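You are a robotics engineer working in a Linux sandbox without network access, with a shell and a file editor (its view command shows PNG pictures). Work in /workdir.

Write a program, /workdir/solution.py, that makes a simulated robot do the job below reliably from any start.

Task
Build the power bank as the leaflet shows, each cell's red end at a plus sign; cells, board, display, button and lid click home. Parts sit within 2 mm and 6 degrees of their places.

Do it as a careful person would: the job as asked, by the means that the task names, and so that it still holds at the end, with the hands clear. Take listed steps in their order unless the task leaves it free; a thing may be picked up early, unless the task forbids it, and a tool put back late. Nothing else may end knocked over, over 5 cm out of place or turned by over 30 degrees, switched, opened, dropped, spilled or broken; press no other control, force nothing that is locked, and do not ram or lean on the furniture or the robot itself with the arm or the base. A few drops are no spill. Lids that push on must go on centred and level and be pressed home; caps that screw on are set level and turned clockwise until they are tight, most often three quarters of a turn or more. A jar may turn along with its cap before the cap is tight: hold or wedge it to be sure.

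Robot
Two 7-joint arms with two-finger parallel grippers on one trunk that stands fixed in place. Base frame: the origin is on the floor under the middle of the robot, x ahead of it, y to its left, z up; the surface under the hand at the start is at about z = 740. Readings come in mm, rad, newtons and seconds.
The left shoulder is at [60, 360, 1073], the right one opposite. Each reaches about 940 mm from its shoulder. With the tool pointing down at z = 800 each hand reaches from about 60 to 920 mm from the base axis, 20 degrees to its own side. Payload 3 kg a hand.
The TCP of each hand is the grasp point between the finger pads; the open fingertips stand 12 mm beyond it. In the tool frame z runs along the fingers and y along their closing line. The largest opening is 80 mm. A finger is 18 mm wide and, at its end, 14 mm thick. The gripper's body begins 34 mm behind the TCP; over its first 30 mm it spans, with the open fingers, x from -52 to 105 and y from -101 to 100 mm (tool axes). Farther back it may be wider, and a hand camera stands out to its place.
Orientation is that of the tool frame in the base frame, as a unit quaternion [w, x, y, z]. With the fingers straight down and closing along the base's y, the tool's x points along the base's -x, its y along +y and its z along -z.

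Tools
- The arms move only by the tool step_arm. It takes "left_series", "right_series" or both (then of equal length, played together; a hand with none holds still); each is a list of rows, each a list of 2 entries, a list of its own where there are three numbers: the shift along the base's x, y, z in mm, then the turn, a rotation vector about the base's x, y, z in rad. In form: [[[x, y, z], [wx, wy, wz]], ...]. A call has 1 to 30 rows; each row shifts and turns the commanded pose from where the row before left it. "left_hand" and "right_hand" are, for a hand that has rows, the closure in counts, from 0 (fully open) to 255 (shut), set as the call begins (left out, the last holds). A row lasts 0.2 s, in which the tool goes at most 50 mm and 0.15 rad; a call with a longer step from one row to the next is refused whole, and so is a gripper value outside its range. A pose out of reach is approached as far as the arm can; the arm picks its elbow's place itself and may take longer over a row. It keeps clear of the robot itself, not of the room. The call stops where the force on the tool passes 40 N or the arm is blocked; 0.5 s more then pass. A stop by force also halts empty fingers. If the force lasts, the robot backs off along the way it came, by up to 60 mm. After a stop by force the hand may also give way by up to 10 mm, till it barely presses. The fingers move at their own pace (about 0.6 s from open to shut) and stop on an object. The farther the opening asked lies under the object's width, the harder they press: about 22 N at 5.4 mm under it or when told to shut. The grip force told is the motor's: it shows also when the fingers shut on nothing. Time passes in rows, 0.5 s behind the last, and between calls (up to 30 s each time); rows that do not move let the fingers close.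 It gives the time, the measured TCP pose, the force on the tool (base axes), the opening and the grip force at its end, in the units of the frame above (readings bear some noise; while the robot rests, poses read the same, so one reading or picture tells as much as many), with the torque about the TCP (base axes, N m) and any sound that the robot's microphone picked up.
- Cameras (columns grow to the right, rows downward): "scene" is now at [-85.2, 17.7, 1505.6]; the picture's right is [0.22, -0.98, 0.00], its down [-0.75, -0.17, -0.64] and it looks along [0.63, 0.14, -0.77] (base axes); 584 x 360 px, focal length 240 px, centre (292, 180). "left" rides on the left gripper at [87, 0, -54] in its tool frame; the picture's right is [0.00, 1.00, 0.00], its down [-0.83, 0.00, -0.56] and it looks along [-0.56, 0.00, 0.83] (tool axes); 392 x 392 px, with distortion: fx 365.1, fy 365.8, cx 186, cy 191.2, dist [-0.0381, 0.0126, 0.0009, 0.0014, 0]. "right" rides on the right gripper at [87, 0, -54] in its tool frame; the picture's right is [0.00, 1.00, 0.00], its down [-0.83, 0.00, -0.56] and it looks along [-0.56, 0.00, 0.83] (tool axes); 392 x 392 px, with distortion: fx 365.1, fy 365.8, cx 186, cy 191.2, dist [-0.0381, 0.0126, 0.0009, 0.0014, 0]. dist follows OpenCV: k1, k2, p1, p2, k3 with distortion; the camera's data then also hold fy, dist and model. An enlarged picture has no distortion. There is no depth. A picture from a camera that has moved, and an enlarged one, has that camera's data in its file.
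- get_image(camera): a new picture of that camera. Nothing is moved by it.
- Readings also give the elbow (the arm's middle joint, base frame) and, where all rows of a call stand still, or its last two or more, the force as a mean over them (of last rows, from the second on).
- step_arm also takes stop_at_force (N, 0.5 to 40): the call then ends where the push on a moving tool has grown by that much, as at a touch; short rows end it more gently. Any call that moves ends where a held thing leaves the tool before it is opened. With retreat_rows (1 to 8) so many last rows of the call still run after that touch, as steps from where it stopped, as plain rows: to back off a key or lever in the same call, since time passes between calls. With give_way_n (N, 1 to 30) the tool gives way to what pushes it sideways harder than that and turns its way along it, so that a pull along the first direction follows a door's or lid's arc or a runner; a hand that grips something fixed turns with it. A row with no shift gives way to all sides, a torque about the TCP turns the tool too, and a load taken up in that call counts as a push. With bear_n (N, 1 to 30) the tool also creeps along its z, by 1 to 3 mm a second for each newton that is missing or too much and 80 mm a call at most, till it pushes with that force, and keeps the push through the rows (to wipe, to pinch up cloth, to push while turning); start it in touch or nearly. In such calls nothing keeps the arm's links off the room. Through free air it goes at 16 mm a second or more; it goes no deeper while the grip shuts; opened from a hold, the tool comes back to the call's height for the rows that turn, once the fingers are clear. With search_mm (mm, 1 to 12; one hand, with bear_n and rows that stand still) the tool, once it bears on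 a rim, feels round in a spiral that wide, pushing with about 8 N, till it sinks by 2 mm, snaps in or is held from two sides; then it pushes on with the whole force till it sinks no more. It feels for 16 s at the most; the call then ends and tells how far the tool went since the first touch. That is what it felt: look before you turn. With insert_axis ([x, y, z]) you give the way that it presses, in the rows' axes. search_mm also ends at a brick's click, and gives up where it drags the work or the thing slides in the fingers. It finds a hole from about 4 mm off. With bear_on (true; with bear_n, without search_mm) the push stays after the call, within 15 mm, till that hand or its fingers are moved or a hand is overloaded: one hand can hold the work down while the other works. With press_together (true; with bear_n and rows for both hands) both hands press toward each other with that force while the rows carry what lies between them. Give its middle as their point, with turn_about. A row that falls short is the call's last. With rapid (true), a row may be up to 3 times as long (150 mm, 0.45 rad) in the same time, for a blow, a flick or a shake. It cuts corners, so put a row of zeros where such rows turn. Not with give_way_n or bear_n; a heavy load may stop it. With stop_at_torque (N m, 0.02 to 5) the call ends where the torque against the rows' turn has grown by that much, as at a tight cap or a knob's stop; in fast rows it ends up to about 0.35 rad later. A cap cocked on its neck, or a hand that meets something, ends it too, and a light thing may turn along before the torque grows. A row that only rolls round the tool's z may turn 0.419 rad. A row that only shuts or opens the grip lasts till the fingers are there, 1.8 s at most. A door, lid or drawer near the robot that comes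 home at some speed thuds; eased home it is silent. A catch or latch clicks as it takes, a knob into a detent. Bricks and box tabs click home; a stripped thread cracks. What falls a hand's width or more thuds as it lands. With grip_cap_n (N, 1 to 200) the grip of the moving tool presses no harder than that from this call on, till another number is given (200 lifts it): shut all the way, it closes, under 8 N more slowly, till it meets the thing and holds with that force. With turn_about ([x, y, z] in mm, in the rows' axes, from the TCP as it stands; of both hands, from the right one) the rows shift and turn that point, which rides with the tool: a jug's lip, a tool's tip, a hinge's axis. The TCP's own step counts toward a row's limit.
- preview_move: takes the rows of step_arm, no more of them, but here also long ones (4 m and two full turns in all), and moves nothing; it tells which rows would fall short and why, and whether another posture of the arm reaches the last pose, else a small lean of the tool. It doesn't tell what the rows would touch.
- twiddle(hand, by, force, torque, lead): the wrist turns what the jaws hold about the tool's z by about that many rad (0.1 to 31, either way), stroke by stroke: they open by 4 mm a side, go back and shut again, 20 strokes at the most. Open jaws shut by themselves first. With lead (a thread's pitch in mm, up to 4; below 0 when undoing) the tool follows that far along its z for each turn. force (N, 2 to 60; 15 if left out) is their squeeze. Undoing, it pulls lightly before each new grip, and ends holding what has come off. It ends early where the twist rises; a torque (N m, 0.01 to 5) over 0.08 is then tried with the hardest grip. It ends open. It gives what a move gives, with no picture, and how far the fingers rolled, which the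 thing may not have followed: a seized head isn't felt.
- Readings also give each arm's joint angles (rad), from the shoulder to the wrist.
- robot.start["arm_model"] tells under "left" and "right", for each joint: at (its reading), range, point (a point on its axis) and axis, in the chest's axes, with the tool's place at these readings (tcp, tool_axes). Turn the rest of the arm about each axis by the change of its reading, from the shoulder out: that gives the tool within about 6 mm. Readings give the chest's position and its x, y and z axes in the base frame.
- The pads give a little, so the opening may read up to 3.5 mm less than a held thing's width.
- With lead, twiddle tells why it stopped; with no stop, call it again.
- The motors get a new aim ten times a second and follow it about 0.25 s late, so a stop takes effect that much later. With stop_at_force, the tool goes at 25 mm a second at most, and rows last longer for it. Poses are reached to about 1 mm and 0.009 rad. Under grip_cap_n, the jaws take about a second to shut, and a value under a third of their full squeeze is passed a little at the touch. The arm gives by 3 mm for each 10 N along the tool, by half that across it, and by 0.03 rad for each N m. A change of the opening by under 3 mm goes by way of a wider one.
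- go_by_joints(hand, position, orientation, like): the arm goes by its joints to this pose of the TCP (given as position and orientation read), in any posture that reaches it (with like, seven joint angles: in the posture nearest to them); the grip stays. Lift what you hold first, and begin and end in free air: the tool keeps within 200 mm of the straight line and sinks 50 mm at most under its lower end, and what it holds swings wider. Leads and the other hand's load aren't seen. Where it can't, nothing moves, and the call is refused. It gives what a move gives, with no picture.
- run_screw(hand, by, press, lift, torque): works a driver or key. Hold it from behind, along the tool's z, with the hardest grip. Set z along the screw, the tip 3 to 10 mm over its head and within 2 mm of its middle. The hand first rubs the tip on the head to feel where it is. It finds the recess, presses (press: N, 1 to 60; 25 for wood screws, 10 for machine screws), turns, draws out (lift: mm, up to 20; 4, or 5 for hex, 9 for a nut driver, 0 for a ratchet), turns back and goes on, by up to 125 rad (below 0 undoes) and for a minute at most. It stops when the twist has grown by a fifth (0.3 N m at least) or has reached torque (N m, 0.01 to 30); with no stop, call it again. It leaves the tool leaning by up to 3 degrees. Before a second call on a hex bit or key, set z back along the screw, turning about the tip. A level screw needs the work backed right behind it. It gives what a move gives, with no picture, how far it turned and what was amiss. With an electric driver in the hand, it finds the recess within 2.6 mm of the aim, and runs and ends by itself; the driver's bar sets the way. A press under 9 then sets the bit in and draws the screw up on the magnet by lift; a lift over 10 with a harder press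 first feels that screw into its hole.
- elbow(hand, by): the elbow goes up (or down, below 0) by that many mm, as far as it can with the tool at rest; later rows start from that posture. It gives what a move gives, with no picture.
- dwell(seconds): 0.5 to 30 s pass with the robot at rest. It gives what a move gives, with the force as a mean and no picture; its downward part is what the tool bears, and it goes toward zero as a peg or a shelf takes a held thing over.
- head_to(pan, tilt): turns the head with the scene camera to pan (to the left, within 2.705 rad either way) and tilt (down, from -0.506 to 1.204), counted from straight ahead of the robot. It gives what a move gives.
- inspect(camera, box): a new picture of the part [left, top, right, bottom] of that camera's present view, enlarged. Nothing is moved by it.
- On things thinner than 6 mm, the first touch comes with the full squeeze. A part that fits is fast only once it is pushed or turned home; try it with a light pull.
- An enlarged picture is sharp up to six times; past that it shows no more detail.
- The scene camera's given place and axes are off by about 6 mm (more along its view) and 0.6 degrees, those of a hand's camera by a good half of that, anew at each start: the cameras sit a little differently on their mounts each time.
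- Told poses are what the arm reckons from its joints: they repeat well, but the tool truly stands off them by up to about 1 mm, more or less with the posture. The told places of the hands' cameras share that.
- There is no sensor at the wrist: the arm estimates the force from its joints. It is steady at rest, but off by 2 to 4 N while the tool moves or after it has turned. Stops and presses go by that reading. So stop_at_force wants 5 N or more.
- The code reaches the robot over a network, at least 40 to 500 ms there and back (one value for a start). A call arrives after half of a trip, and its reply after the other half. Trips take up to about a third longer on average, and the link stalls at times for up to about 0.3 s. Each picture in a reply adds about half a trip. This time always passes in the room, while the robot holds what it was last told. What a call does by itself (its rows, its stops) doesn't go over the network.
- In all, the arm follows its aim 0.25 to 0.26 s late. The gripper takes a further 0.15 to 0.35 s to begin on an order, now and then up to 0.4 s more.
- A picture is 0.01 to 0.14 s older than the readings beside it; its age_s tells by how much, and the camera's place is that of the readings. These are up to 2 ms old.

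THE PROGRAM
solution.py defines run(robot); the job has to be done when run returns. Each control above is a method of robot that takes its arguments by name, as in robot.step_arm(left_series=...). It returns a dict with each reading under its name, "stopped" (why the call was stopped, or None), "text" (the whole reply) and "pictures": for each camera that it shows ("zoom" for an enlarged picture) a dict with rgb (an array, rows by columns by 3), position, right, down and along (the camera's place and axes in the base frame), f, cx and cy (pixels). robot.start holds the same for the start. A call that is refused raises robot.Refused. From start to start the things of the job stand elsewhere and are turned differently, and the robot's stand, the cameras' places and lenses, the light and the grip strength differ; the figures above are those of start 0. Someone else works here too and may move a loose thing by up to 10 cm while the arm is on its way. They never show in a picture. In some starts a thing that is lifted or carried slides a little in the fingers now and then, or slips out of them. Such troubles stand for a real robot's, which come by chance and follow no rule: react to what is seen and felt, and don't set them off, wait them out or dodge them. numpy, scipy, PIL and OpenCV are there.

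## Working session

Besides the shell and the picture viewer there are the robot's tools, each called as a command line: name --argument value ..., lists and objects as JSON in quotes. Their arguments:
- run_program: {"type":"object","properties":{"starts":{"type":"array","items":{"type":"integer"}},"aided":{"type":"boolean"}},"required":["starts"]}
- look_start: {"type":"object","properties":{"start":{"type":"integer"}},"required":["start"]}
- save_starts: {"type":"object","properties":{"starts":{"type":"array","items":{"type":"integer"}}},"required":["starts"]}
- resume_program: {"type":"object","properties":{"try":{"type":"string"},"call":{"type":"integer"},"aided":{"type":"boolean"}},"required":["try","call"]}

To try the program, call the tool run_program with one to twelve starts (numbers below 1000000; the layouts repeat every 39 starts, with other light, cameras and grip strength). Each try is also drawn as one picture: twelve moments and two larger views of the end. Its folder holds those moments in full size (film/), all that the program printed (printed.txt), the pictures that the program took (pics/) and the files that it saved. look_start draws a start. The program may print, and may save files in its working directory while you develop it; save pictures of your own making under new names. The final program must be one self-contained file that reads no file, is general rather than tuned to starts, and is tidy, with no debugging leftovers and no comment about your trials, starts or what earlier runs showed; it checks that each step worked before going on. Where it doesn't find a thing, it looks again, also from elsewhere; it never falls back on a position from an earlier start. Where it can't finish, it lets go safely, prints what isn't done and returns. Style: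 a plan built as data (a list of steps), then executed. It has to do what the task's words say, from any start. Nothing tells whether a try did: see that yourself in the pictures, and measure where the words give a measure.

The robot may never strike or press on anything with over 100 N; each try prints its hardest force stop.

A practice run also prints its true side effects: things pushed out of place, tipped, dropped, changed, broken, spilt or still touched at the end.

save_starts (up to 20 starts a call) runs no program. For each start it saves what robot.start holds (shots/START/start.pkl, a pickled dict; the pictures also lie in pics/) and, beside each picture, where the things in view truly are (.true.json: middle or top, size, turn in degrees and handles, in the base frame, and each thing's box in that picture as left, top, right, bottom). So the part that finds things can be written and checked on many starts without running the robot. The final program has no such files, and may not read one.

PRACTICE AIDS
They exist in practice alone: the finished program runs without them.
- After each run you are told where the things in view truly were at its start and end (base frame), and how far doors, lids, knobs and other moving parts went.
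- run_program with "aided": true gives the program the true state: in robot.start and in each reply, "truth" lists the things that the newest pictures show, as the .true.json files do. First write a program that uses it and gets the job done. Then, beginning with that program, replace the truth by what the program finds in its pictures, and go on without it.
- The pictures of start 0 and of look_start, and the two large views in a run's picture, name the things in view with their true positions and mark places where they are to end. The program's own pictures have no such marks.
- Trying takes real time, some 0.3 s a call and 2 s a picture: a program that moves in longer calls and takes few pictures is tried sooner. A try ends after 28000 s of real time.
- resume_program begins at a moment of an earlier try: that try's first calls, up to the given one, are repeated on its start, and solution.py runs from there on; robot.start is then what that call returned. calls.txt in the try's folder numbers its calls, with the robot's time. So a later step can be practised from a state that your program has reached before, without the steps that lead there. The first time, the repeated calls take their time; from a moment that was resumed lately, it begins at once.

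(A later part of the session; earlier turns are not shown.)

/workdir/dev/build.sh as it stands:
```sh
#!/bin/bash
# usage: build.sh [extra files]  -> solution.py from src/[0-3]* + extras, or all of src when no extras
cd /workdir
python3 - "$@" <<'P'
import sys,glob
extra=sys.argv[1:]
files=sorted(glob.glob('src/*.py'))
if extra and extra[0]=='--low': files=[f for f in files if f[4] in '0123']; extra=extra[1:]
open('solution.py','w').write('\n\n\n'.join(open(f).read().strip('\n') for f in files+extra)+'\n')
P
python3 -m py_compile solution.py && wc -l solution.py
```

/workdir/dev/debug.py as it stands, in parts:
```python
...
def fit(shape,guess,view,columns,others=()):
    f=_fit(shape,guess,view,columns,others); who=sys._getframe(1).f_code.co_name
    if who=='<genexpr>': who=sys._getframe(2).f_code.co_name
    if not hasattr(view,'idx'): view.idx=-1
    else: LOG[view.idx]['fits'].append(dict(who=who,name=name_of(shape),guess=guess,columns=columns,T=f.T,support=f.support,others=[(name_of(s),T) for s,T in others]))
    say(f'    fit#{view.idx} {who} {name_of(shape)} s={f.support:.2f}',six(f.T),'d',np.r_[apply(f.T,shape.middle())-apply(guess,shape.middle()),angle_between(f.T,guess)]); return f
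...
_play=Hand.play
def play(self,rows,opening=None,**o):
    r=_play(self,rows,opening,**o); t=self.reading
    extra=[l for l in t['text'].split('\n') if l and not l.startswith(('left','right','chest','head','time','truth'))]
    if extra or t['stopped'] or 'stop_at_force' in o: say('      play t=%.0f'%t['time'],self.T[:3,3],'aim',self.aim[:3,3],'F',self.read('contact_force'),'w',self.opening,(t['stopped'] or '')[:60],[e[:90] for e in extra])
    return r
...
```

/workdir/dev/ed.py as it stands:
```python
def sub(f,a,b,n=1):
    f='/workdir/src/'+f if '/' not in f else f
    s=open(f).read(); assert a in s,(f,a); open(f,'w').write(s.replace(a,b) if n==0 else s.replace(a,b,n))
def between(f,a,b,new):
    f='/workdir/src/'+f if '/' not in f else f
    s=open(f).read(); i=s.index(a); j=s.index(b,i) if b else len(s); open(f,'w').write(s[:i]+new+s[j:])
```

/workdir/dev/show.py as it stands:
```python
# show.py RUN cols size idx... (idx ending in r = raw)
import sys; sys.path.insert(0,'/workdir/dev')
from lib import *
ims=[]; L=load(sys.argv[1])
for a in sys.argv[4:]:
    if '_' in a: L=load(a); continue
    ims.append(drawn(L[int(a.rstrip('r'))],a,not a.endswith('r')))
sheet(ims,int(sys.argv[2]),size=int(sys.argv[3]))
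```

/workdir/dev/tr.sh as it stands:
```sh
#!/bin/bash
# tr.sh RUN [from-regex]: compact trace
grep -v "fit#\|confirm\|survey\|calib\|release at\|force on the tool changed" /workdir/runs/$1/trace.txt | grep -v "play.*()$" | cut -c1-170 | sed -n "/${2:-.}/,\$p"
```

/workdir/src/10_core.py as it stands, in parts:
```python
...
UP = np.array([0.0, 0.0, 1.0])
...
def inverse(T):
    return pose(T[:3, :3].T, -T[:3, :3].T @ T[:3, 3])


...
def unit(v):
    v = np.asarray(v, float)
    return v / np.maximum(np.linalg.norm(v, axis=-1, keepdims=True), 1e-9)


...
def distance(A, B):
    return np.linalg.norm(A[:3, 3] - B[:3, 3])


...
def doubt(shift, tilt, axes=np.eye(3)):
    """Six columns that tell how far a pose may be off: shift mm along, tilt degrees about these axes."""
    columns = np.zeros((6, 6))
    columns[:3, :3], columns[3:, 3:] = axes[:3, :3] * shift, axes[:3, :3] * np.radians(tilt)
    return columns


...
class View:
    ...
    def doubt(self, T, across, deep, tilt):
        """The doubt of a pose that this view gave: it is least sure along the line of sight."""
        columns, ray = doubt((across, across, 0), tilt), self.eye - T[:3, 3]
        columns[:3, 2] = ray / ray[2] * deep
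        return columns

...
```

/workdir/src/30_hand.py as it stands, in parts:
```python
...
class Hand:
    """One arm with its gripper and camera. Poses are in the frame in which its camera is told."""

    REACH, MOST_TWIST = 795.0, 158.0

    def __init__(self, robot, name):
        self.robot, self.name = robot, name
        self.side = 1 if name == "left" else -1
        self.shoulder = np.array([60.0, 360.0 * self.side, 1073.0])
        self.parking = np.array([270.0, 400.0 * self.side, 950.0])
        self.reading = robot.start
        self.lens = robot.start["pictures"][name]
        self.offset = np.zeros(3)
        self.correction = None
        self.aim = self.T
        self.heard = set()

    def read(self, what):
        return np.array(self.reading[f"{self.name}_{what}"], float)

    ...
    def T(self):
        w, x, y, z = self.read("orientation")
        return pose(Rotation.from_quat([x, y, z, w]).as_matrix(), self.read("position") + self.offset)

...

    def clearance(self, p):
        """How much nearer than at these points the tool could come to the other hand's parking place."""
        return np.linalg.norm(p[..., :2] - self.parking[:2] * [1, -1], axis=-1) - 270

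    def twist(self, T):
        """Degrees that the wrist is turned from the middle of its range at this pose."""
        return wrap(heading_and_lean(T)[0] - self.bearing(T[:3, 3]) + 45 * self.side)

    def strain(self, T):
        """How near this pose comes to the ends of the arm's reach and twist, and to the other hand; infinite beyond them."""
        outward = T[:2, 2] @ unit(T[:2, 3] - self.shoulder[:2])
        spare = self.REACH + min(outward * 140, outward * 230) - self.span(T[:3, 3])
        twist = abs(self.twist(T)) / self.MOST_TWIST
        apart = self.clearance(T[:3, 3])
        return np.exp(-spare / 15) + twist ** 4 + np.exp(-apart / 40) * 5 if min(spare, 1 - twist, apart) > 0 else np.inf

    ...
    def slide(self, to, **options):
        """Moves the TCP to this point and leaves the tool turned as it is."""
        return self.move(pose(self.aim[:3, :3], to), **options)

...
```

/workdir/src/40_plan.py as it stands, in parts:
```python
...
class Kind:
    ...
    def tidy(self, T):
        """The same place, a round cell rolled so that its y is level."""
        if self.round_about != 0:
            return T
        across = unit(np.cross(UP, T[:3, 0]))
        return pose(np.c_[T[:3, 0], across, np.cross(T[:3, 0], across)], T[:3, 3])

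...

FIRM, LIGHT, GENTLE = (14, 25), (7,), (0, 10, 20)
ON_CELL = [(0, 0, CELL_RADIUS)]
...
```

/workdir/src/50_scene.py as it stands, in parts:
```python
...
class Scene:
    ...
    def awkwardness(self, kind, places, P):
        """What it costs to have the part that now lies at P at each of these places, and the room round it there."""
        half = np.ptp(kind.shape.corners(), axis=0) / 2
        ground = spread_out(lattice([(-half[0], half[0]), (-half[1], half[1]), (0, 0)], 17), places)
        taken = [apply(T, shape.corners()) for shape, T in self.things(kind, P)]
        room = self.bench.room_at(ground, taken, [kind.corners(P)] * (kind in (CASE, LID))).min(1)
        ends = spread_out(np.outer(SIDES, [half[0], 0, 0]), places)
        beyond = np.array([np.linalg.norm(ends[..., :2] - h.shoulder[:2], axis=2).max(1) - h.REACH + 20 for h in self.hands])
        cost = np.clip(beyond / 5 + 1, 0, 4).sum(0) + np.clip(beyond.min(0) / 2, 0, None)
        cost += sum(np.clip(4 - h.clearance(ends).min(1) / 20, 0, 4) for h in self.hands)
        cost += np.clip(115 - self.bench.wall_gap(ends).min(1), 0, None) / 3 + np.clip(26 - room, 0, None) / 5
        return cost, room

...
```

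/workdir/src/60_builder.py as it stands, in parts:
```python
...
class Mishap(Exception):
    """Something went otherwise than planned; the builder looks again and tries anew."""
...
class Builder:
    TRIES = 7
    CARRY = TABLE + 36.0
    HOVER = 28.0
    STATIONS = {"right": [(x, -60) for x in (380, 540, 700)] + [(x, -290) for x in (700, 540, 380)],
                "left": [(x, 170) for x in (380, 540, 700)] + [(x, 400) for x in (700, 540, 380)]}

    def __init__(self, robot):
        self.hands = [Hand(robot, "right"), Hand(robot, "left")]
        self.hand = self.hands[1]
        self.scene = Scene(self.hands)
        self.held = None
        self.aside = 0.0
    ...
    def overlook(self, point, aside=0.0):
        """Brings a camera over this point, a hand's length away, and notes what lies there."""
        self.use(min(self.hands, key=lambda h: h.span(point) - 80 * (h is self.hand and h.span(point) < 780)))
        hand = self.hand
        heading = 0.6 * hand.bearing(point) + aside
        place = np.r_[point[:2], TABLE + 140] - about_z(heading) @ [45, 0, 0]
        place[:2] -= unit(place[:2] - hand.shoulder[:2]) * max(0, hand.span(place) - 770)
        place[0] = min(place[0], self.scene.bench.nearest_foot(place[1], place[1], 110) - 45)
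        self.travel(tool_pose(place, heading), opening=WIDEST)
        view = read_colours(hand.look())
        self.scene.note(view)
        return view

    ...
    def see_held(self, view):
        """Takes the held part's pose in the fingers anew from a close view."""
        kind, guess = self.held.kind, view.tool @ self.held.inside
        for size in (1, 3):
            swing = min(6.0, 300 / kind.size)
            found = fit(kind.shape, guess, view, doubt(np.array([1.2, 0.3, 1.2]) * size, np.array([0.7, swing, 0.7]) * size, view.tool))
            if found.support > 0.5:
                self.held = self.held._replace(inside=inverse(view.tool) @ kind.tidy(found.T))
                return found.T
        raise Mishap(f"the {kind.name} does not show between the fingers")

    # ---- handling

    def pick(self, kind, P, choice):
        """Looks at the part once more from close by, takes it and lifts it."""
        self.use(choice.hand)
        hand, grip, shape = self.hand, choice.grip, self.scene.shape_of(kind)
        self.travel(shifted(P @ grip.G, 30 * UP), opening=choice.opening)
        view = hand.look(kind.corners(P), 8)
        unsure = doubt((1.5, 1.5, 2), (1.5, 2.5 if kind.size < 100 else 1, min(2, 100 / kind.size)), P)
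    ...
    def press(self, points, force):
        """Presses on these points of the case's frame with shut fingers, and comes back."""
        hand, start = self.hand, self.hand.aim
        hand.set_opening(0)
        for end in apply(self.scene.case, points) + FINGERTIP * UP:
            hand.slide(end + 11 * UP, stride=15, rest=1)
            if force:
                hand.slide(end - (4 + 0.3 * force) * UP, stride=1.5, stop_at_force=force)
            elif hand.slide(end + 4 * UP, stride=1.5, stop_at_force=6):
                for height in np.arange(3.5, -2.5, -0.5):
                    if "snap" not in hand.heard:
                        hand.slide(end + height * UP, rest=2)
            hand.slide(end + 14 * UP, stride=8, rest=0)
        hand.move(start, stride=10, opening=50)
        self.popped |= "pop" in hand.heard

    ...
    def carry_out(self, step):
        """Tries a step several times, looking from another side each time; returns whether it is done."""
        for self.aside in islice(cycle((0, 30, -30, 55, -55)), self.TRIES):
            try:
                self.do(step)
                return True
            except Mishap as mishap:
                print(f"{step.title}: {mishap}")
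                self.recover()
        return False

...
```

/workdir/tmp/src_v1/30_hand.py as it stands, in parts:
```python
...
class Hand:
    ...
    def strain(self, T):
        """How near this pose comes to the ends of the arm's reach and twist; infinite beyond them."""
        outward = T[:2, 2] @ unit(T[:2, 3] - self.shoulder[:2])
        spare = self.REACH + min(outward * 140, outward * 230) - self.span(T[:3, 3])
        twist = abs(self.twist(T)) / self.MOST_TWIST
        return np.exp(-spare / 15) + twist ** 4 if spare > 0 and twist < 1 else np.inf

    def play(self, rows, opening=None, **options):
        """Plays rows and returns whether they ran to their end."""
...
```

run_program --starts '[18]'

```text
start 18: the program ran to its end; ended at 91 s after 26 calls; force stops 0; side effects: none; picture: runs/023_start18/film.png
truly, at the start (base frame, mm): power bank case middle [559.0, 104.0, 747.0], turned -81.0 degrees; contact bridge middle [583.0, -106.0, 752.0], turned -75.0 degrees; port plate middle [594.0, -146.0, 753.0], turned -75.0 degrees; torch plate middle [604.0, -187.0, 753.0], turned -75.0 degrees; round cell middle [419.0, 247.0, 749.0], turned 102.0 degrees; round cell middle [549.0, 273.0, 753.0], turned -88.0 degrees; round cell middle [551.0, 440.0, 749.0], turned -2.0 degrees; round cell middle [751.0, 317.0, 749.0], turned 78.0 degrees; charging board middle [473.0, -8.0, 747.0], turned -53.0 degrees; charge display middle [529.0, -194.0, 754.0], turned -75.0 degrees; button cap middle [456.0, -182.0, 756.0], turned -75.0 degrees; power bank lid middle [403.0, 37.0, 747.0], turned -112.0 degrees; cell board middle [574.0, 274.0, 746.0], turned -88.0 degrees; fittings board middle [526.0, -164.0, 745.0], turned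 -75.0 degrees; torch lamp middle [538.0, -352.0, 754.0], turned -90.0 degrees; round loudspeaker middle [588.0, -352.0, 754.0], turned -90.0 degrees
truly, at the end (base frame, mm): power bank case middle [559.0, 104.0, 747.0], turned -81.0 degrees; port plate middle [594.0, -146.0, 753.0], turned -75.0 degrees; torch plate middle [604.0, -187.0, 753.0], turned -75.0 degrees; round cell middle [419.0, 247.0, 749.0], turned 102.0 degrees; round cell middle [549.0, 273.0, 753.0], turned -88.0 degrees; round cell middle [551.0, 440.0, 749.0], turned -2.0 degrees; round cell middle [751.0, 317.0, 749.0], turned 78.0 degrees; charging board middle [473.0, -8.0, 747.0], turned -53.0 degrees; power bank lid middle [403.0, 37.0, 747.0], turned -112.0 degrees; cell board middle [574.0, 274.0, 746.0], turned -88.0 degrees; earpiece middle [538.0, -390.0, 753.0], turned -90.0 degrees; microphone middle [538.0, -430.0, 753.0], turned -90.0 degrees; torch lamp middle [538.0, -352.0, 754.0], turned -90.0 degrees; main board middle [475.0, -390.0, 752.0], turned -90.0 degrees; vibration motor middle [588.0, -390.0, 754.0], turned -90.0 degrees; square camera middle [588.0, -430.0, 754.0], turned -90.0 degrees
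park [ 520.  400. 1200.] elbow [  40.  363. 1399.] [-0.03 -0.31 -0.05  2.08 -0.02  1.38 -0.07] 
((400, 200), 0) [400. 200. 880.] elbow [ 216. -179. 1295.] [ 0.76  0.57  0.29  1.79 -0.22  0.8   1.16] 
((400, 300), 0) [400. 300. 880.] elbow [ 222. -120. 1224.] [ 0.9   0.84  0.27  1.32 -0.24  1.01  1.21] 
((400, 400), 0) [399. 372. 881.] elbow [ 198.  -64. 1077.] [ 1.07  1.31  0.25  0.45 -0.24  1.39  1.18] 
((500, 400), 0) [401. 372. 881.] elbow [ 200.  -65. 1081.] [ 1.07  1.3   0.22  0.47 -0.22  1.38  1.18] 
((600, 250), 0) [573. 263. 879.] elbow [ 269. -109. 1083.] [ 0.84  1.29  0.16  0.49 -0.15  1.37  0.91] 
((400, 300), 150) [400. 300. 880.] elbow [ 257. -137. 1209.] [ 0.69  0.92  0.59  1.3  -0.53  1.07 -1.27] 
((400, 300), -60) [400. 300. 880.] elbow [ 175.  -95. 1225.] [ 1.2   0.83 -0.15  1.32  0.13  1.01  2.07] 
((560, 200), 90) [561. 199. 879.] elbow [ 280. -165. 1214.] [ 0.65  0.88  0.28  1.26 -0.26  1.03 -0.61] 
park [ 520. -400. 1199.] elbow [  40. -379. 1398.] [ 0.14 -0.32 -0.2   2.08 -0.06  1.38 -0.04] 
((400, 200), 0) [ 400. -200.  880.] elbow [ 224.  184. 1294.] [ 0.7   0.58  0.36  1.79 -0.27  0.81  1.19] 
((400, 300), 0) [ 400. -300.  880.] elbow [ 229.  123. 1222.] [ 0.86  0.86  0.33  1.32 -0.29  1.02  1.24] 
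((400, 400), 0) [ 400. -372.  880.] elbow [ 200.   65. 1081.] [ 1.06  1.3   0.28  0.48 -0.28  1.38  1.19] 
((500, 400), 0) [ 402. -371.  880.] elbow [ 200.   65. 1080.] [ 1.06  1.3   0.28  0.47 -0.28  1.38  1.18] 
((600, 250), 0) [ 566. -268.  880.] elbow [ 269.  110. 1090.] [ 0.8   1.28  0.32  0.53 -0.31  1.36  0.96] 
((400, 300), 150) [ 401. -302.  880.] elbow [ 273.  145. 1197.] [ 0.61  0.98  0.74  1.29 -0.67  1.12 -1.22] 
((400, 300), -60) [ 400. -301.  880.] elbow [ 175.   94. 1224.] [ 1.21  0.84 -0.16  1.31  0.14  1.01  2.07] 
((560, 200), 90) [ 561. -200.  880.] elbow [ 280.  164. 1213.] [ 0.65  0.88  0.28  1.26 -0.25  1.04 -0.61]
```

```bash
cd /workdir
python3 - <<'P'
import sys; sys.path.insert(0,'dev')
from ed import *
sub('30_hand.py','np.array([270.0, 400.0 * self.side, 950.0])','np.array([520.0, 380.0 * self.side, 1220.0])')
between('30_hand.py','    def clearance(self, p):','    def twist(self, T):','')
sub('30_hand.py','REACH, MOST_TWIST = 795.0, 158.0','NEAREST, REACH, MOST_TWIST = 300.0, 795.0, 158.0')
between('30_hand.py','        """How near this pose comes to the ends','    def play(','''        """How near this pose comes to the ends of the arm's reach and twist; infinite beyond them."""
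        outward, span = T[:2, 2] @ unit(T[:2, 3] - self.shoulder[:2]), self.span(T[:3, 3])
        spare = min(self.REACH + min(outward * 140, outward * 230) - span, span - outward * 210 - self.NEAREST)
        twist = abs(self.twist(T)) / self.MOST_TWIST
        return np.exp(-spare / 15) + twist ** 4 if spare > 0 and twist < 1 else np.inf

''')
sub('50_scene.py','        cost += sum(np.clip(4 - h.clearance(ends).min(1) / 20, 0, 4) for h in self.hands)\n','')
sub('60_builder.py','* max(0, hand.span(place) - 770)','* (hand.span(place) - np.clip(hand.span(place), hand.NEAREST + 25, hand.REACH - 25))')
sub('60_builder.py','(380, 540, 700)','(390, 545, 700)',0)
sub('60_builder.py','(700, 540, 380)','(700, 545, 390)',0)
sub('60_builder.py','except Mishap as mishap:','except (Mishap, self.hand.robot.Refused) as mishap:')
P
dev/build.sh dev/debug.py; python3 dev/plantest.py 18 34 8 5 10 12 14 16 29 32 35 23
```

```text
1736 solution.py
18 case 1 1s | 34 case 0 0s | 8 case 1 0s | 5 case 29 w49->0.8@502,176 ridge:inf/1/4 cell:inf/inf/inf plate:inf/2/inf plate:inf/2/inf 2s | 10 case 83 w2->5.0@572,176 ridge:inf/1/2 cell:inf/inf/inf plate:inf/2/inf plate:inf/1/5 2s | 12 case 106 w2->5.0@670,-20 ridge:inf/3/inf cell:inf/2/inf splay:inf/1/2 plate:inf/inf/inf plate:inf/inf/inf 2s | 14 case 115 w2->6.0@502,8 ridge:inf/inf/inf plate:inf/2/inf 1s | 16 case 42 w49->1.3@488,-132 cell:8/1/inf cell:inf/2/inf cell:inf/inf/inf lid:inf/1/0 3s | 29 case 102 STAYS(0,pull inf) ridge:inf/inf/inf cell:inf/inf/2 cell:inf/inf/2 cell:inf/inf/2 cell:inf/inf/inf board:inf/inf/1 splay:inf/inf/2 utton:inf/inf/2 plate:inf/inf/inf plate:inf/inf/inf lid:inf/inf/1 6s | 32 case 25 w49->0.3@670,8 cell:30/1/2 cell:inf/3/inf board:inf/inf/inf 3s | 35 case 2 cell:inf/1/inf cell:inf/inf/inf 1s | 23 case 46 w49->1.3@460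,120 cell:inf/2/inf 1s | 
```

run_program --starts '[18]'

```text
start 18: the program ran to its end; ended at 650 s after 341 calls; force stops 0; side effects: none; picture: runs/024_start18/film.png
truly, at the start (base frame, mm): power bank case middle [559.0, 104.0, 747.0], turned -81.0 degrees; contact bridge middle [583.0, -106.0, 752.0], turned -75.0 degrees; port plate middle [594.0, -146.0, 753.0], turned -75.0 degrees; torch plate middle [604.0, -187.0, 753.0], turned -75.0 degrees; round cell middle [419.0, 247.0, 749.0], turned 102.0 degrees; round cell middle [549.0, 273.0, 753.0], turned -88.0 degrees; round cell middle [551.0, 440.0, 749.0], turned -2.0 degrees; round cell middle [751.0, 317.0, 749.0], turned 78.0 degrees; charging board middle [473.0, -8.0, 747.0], turned -53.0 degrees; charge display middle [529.0, -194.0, 754.0], turned -75.0 degrees; button cap middle [456.0, -182.0, 756.0], turned -75.0 degrees; power bank lid middle [403.0, 37.0, 747.0], turned -112.0 degrees; cell board middle [574.0, 274.0, 746.0], turned -88.0 degrees; fittings board middle [526.0, -164.0, 745.0], turned -75.0 degrees; torch lamp middle [538.0, -352.0, 754.0], turned -90.0 degrees; round loudspeaker middle [588.0, -352.0, 754.0], turned -90.0 degrees
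truly, at the end (base frame, mm): power bank case middle [561.0, 104.0, 747.0], turned -81.0 degrees; port plate middle [574.0, 17.0, 751.0], turned -82.0 degrees; round cell middle [565.0, 154.0, 751.0], turned -81.0 degrees; round cell middle [553.0, 82.0, 751.0], turned -81.0 degrees; round cell middle [575.0, 85.0, 751.0], turned -81.0 degrees; charge display middle [577.0, 39.0, 758.0], turned -82.0 degrees; button cap middle [558.0, 37.0, 760.0], turned -56.0 degrees; power bank lid middle [561.0, 104.0, 758.0], turned -81.0 degrees
button: the button does not show between the fingers
seated 11 t=650
```

```bash
cd /workdir; dev/tr.sh 024_start18 "= display"; grep -n "see_held button" runs/024_start18/trace.txt
```

```text
===== display t=347
  picked display right cost 0.00 w 20.00 twist 40.27
  inhand [-0.00 -0.01 1.23 0.99 1.00 0.34]
  aligned [-0.20 0.34 12.87 -0.47 0.21 0.23]
  lowered [-0.41 -0.24 -0.18 -0.47 0.21 0.23]
  offset (0.29 1.57 0.64 0.82) set()
      play t=395 [575.4 38.41 773.1] aim [575.4 38.16 773.6] F [1.00 1.10 0.10] w 0.00  (heard: snap)
  pressed 0 {'snap'}
  offset (0.21 0.25 0.59 0.78) {'snap'}
===== button t=398
  picked button right cost 0.00 w 8.90 twist -2.23
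  !! see_held the button does not show between the fingers
  lowered [-0.44 -0.33 0.50 0.03 -0.16 0.00]
===== button t=433
  picked button right cost 0.00 w 8.90 twist 12.64
  inhand [-0.01 0.21 0.56 0.47 0.36 -0.24]
  aligned [0.25 -0.42 13.02 -0.06 -0.46 0.28]
  lowered [-0.10 -0.12 -0.23 -0.06 -0.46 0.28]
  offset (0.46 1.28 0.75 0.77) set()
  pressed 0 set()
  pressed 10 {'pop', 'snap'}
  offset (0.35 0.24 0.42 0.78) {'pop', 'snap'}
  pressed 12 {'snap'}
  refastened
===== torch plate t=516
  picked torch plate right cost 0.02 w 40.00 twist 42.05
  inhand [-0.03 -0.17 0.28 -0.39 -0.35 0.02]
  aligned [-0.49 0.01 26.75 0.01 0.29 0.27]
  lowered [-0.66 0.01 0.35 0.01 0.29 0.27]
  offset (0.27 0.03 2.05 0.88) set()
===== port plate t=554
  picked port plate right cost 0.00 w 40.00 twist 37.90
  inhand [-0.26 -0.16 1.36 -0.34 0.27 0.08]
  aligned [0.11 0.04 26.40 0.31 0.21 0.24]
  lowered [-0.03 0.13 0.25 0.31 0.21 0.24]
  offset (0.46 0.17 0.90 0.91) set()
===== lid t=586
  picked lid right cost 0.00 w 48.10 twist -23.50
  inhand [-0.40 0.09 0.10 -0.02 0.12 -0.05]
  aligned [0.40 0.51 17.34 0.17 0.19 -0.18]
  lowered [0.72 0.11 0.45 0.17 0.19 -0.18]
  offset (0.43 1.03 0.38 0.67) set()
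  pressed 14 {'snap'}
  offset (0.79 0.98 0.64 0.68) {'snap'}
217:    fit#62 see_held button s=0.40 [556.2 35.33 768.1 -0.35 -0.10 -171.6] d [-0.21 0.45 0.30 0.15]
218:    fit#62 see_held button s=0.43 [556.0 35.56 767.9 -0.36 -0.29 -171.6] d [-0.38 0.68 0.12 0.25]
233:    fit#66 see_held button s=0.66 [556.3 36.33 767.9 0.26 -0.34 -171.6] d [-0.02 0.33 0.25 0.50]
```

View /workdir/runs/024_start18/film.png

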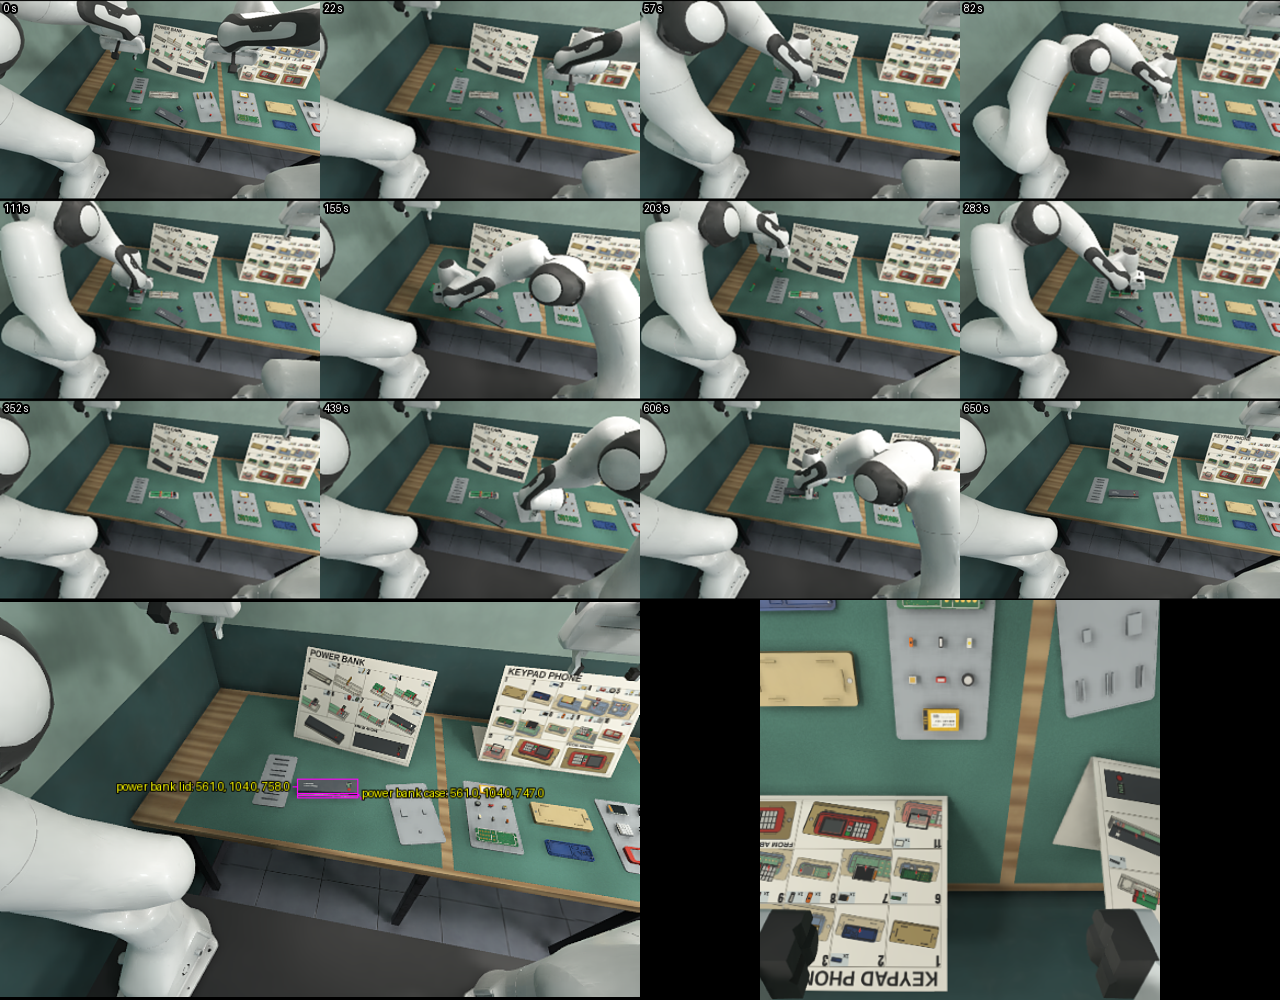

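```bash
cd /workdir; sed -n 234,262p runs/024_start18/trace.txt | cut -c1-190; python3 dev/show.py 024_start18 3 400 62 62r 66 67 67r 68
```

```text
  inhand [-0.01 0.21 0.56 0.47 0.36 -0.24]
    fit#66 see_case case s=0.67 [559.9 103.2 740.6 0.06 0.17 -81.76] d [-0.18 0.13 0.53 0.11]
  aligned [0.25 -0.42 13.02 -0.06 -0.46 0.28]
  release at 1.75
      play t=454 [556.3 35.91 782.3] aim [556.7 35.67 782.0] F [-0.80 0.50 0.40] w 8.90  ()
      play t=457 [556.8 35.81 773.7] aim [556.7 35.67 774.0] F [0.80 -1.80 -0.40] w 8.90  ()
  lowered [-0.10 -0.12 -0.23 -0.06 -0.46 0.28]
    fit#67 offset_of button s=0.77 [556.9 34.87 756.7 0.68 0.04 -171.8] d [0.43 -0.68 -0.03 0.86]
    fit#67 see_case case s=0.60 [560.0 102.7 740.2 0.10 0.07 -81.82] d [0.12 -0.46 -0.42 0.13]
  offset (0.46 1.28 0.75 0.77) set()
      play t=468 [557.1 35.04 781.7] aim [556.5 35.17 781.2] F [0.30 0.20 0.20] w 0.00  ()
  pressed 0 set()
      play t=493 [556.9 35.64 777.3] aim [556.9 35.64 777.3] F [0.10 -1.10 1.70] w 0.00 stopped in row 12 (right hand): the force on the tool change (heard: snap, pop stopped in row 12 (righ
  pressed 10 {'pop', 'snap'}
    fit#68 offset_of button s=0.78 [556.9 35.18 756.0 0.46 0.17 -171.8] d [0.36 0.03 0.54 0.53]
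    fit#68 see_case case s=0.65 [560.2 103.1 740.4 0.12 -0.05 -81.78] d [0.17 0.33 0.17 0.12]
  offset (0.35 0.24 0.42 0.78) {'pop', 'snap'}
    fit#69 see_case case s=0.74 [559.1 104.3 739.6 0.06 0.07 -81.73] d [-1.07 1.23 -0.76 0.14]
      play t=513 [570.9 20.11 764.8] aim [570.9 20.11 764.8] F [-1.10 0.30 -1.10] w 0.00 stopped in row 13 (left hand): the force on the tool changed (heard: snap stopped in row 13 (left han
  pressed 12 {'snap'}
  refastened
===== torch plate t=516
    fit#71 confirm torch plate s=0.72 [602.4 -189.0 748.7 -0.04 -0.45 -75.64] d [-4.30 -2.22 8.67 0.46]
    fit#71 confirm torch plate s=0.69 [601.0 -189.3 750.4 -0.03 -0.59 -75.68] d [-1.43 -0.32 1.68 0.15]
    fit#71 confirm torch plate s=0.70 [599.8 -189.6 752.6 0.20 -1.00 -75.71] d [-7.05 -2.82 12.61 1.03]
    fit#71 confirm torch plate s=0.78 [601.3 -189.3 750.9 1.02 -0.79 -75.67] d [1.39 0.31 -1.69 0.84]
  confirm torch plate 0.81
    fit#72 pick torch plate s=0.05 [600.1 -192.6 749.9 0.98 -6.19 -76.22] d [-1.36 -2.52 -1.07 5.43]
    fit#72 pick torch plate s=0.78 [605.1 -187.7 743.9 0.33 0.75 -75.47] d [4.05 1.36 -7.06 1.70]
```

View /workdir/tmp/v.png

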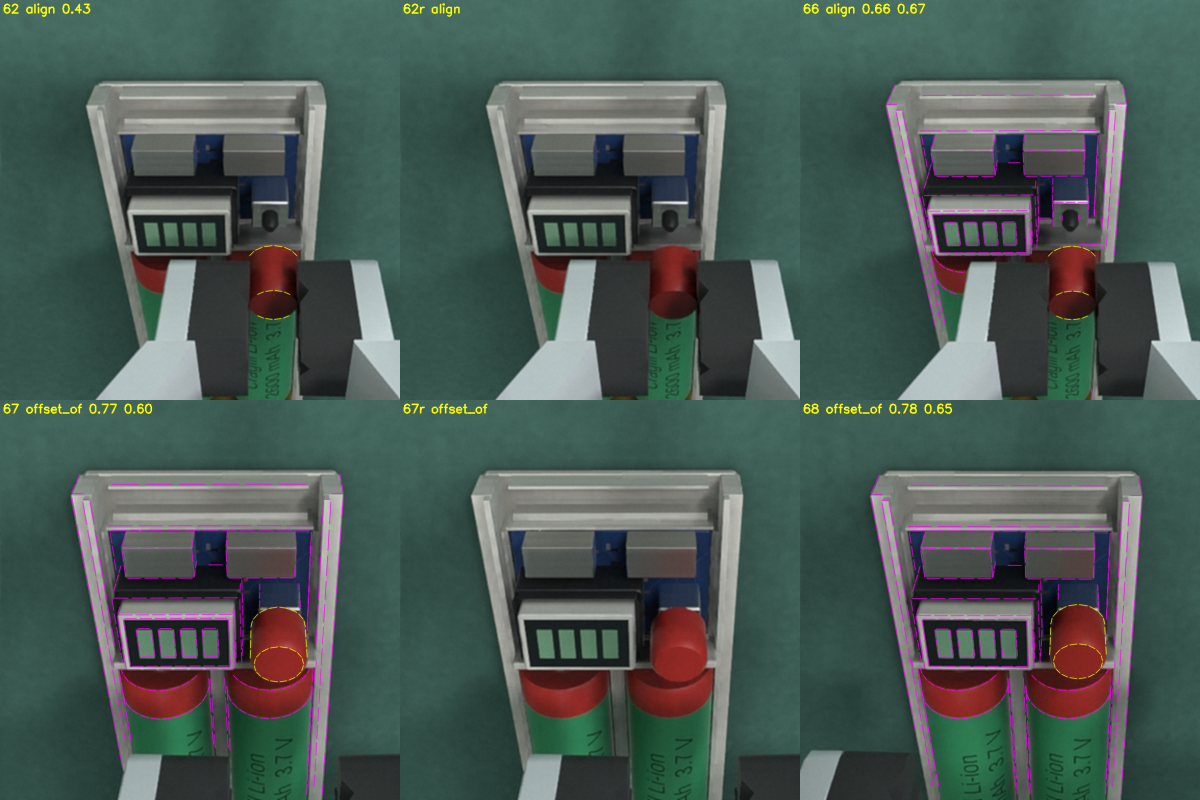

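```bash
cd /workdir; ls runs/024_start18; grep -n "" runs/024_start18/calls.txt | awk '{print}' | sed -n '238,275p' | cut -c1-200
```

```text
bench.pkl
calls.txt
film
film.png
log.pkl
pics
printed.txt
solution.py
trace.txt
238:238 450.5 s step_arm
239:239 450.7 s inspect
240:240 452.5 s step_arm
241:241 454.0 s step_arm
242:242 456.9 s step_arm
243:243 459.4 s step_arm
244:244 461.7 s step_arm
245:245 461.9 s inspect
246:246 464.1 s step_arm
247:247 465.2 s step_arm
248:248 467.9 s step_arm
249:249 469.2 s step_arm
250:250 470.4 s step_arm
251:251 471.7 s step_arm
252:252 473.0 s step_arm
253:253 474.3 s step_arm
254:254 475.6 s step_arm
255:255 476.8 s step_arm
256:256 478.1 s step_arm
257:257 479.3 s step_arm
258:258 480.6 s step_arm
259:259 481.9 s step_arm
260:260 483.2 s step_arm
261:261 484.6 s step_arm
262:262 486.5 s step_arm
263:263 488.8 s step_arm
264:264 489.8 s step_arm
265:265 493.0 s step_arm
266:266 494.1 s step_arm
267:267 495.9 s step_arm
268:268 496.1 s inspect
269:269 501.0 s step_arm
270:270 505.4 s step_arm
271:271 505.6 s inspect
272:272 508.2 s step_arm
273:273 509.5 s step_arm
274:274 512.7 s step_arm
275:275 513.8 s step_arm
```

```bash
cd /workdir; cat > dev/exp7.py <<'P'
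def run(robot):
    robot.start.setdefault('pictures',{})['right']=dict(rgb=np.zeros((392,392,3)),f=365,cx=190,cy=190)
    h=Hand(robot,'right'); p=h.T[:3,3].copy(); print(p)
    for k in range(1,20):
        h.slide(p-0.5*k*UP,rest=2); print(0.5*k,np.round(h.T[:3,3]-p,2),h.read('contact_force'),h.heard)
        if 'pop' in h.heard: break
P
dev/build.sh --low dev/exp7.py
```

```text
939 solution.py
```

resume_program --try "024_start18" --call 248

```text
start 18: the program ran to its end; ended at 490 s after 17 calls; force stops 0; side effects: bank button is still touched; picture: runs/025_start18/film.png
truly, at the start (base frame, mm): power bank case middle [559.0, 104.0, 747.0], turned -81.0 degrees; contact bridge middle [583.0, -106.0, 752.0], turned -75.0 degrees; port plate middle [594.0, -146.0, 753.0], turned -75.0 degrees; torch plate middle [604.0, -187.0, 753.0], turned -75.0 degrees; round cell middle [419.0, 247.0, 749.0], turned 102.0 degrees; round cell middle [549.0, 273.0, 753.0], turned -88.0 degrees; round cell middle [551.0, 440.0, 749.0], turned -2.0 degrees; round cell middle [751.0, 317.0, 749.0], turned 78.0 degrees; charging board middle [473.0, -8.0, 747.0], turned -53.0 degrees; charge display middle [529.0, -194.0, 754.0], turned -75.0 degrees; button cap middle [456.0, -182.0, 756.0], turned -75.0 degrees; power bank lid middle [403.0, 37.0, 747.0], turned -112.0 degrees; cell board middle [574.0, 274.0, 746.0], turned -88.0 degrees; fittings board middle [526.0, -164.0, 745.0], turned -75.0 degrees; torch lamp middle [538.0, -352.0, 754.0], turned -90.0 degrees; round loudspeaker middle [588.0, -352.0, 754.0], turned -90.0 degrees
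truly, at the end (base frame, mm): power bank case middle [559.0, 105.0, 747.0], turned -82.0 degrees; port plate middle [594.0, -146.0, 753.0], turned -75.0 degrees; torch plate middle [604.0, -187.0, 753.0], turned -75.0 degrees; round cell middle [541.0, 152.0, 751.0], turned -82.0 degrees; round cell middle [563.0, 154.0, 751.0], turned -82.0 degrees; round cell middle [551.0, 82.0, 751.0], turned -82.0 degrees; round cell middle [573.0, 85.0, 751.0], turned -82.0 degrees; charging board middle [569.0, 36.0, 753.0], turned -82.0 degrees; charge display middle [575.0, 40.0, 758.0], turned -82.0 degrees; button cap middle [556.0, 37.0, 760.0], turned -56.0 degrees; power bank lid middle [403.0, 37.0, 747.0], turned -112.0 degrees; fittings board middle [526.0, -164.0, 745.0], turned -75.0 degrees; cell board middle [574.0, 274.0, 746.0], turned -88.0 degrees; power bank leaflet middle [845.0, 45.0, 873.0], turned -100.0 degrees; small parts board middle [560.0, -390.0, 745.0], turned -90.0 degrees; main board middle [475.0, -390.0, 752.0], turned -90.0 degrees
[556.5  36.3 782. ]
0.5 [ 0.   0.2 -0.9] [ 1.1 -0.3  0.5] set()
1.0 [ 0.   0.2 -0.9] [1.1 0.  0.2] set()
1.5 [ 0.  -0.1 -1.8] [ 0.2 -0.9  0.9] set()
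2.0 [ 0.  -0.1 -1.9] [ 0.1 -1.   0.9] set()
2.5 [ 0.   0.  -3.1] [ 0.3 -1.6  0.8] set()
3.0 [ 0.   0.  -3.1] [-0.2 -1.5  0.9] set()
3.5 [ 0.   0.  -3.6] [ 0.2 -0.6  2.6] set()
4.0 [ 0.   0.  -3.6] [-0.1 -0.7  2.5] set()
4.5 [ 0.1  0.  -3.5] [-0.5 -1.2  3.8] set()
5.0 [-0.2  0.  -3.6] [ 0.1 -0.2  4.6] set()
5.5 [ 0.   0.2 -3.6] [-0.2 -0.8  4.1] set()
6.0 [-0.1  0.4 -3.7] [ 0.9 -1.3  6. ] set()
6.5 [ 0.1  0.7 -3.7] [ 0.5 -1.5  6.1] set()
7.0 [ 0.1  0.8 -3.8] [ 1.3 -1.6  8.3] set()
7.5 [ 0.   0.9 -3.8] [ 0.8 -1.8  8.4] set()
8.0 [ 0.   0.9 -3.8] [ 1.  -1.6  8.2] set()
8.5 [-0.2  0.4 -4.9] [-0.1 -1.8  8.5] {'snap', 'pop'}
```

```bash
cd /workdir
python3 - <<'P'
import sys; sys.path.insert(0,'dev')
from ed import *
between('60_builder.py','        kind, guess = self.held.kind, view.tool @ self.held.inside','    # ---- handling','''        kind, guess = self.held.kind, view.tool @ self.held.inside
        unsure = doubt((1.2, 0.3, 1.2), (0.7, min(6.0, 300 / kind.size), 0.7), view.tool)
        found = max((fit(kind.shape, guess, view, unsure * size) for size in (1, 3)), key=lambda f: f.support - 0.02 * distance(f.T, guess))
        if found.support < 0.33:
            raise Mishap(f"the {kind.name} does not show between the fingers")
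        self.held = self.held._replace(inside=inverse(view.tool) @ kind.tidy(found.T))
        return found.T

''')
sub('60_builder.py','np.arange(3.5, -2.5, -0.5)','np.arange(3.5, -6, -0.5)')
sub('40_plan.py','(0, 10, 20)','(0, 18)')
P
dev/build.sh dev/debug.py
```

```text
1735 solution.py
```

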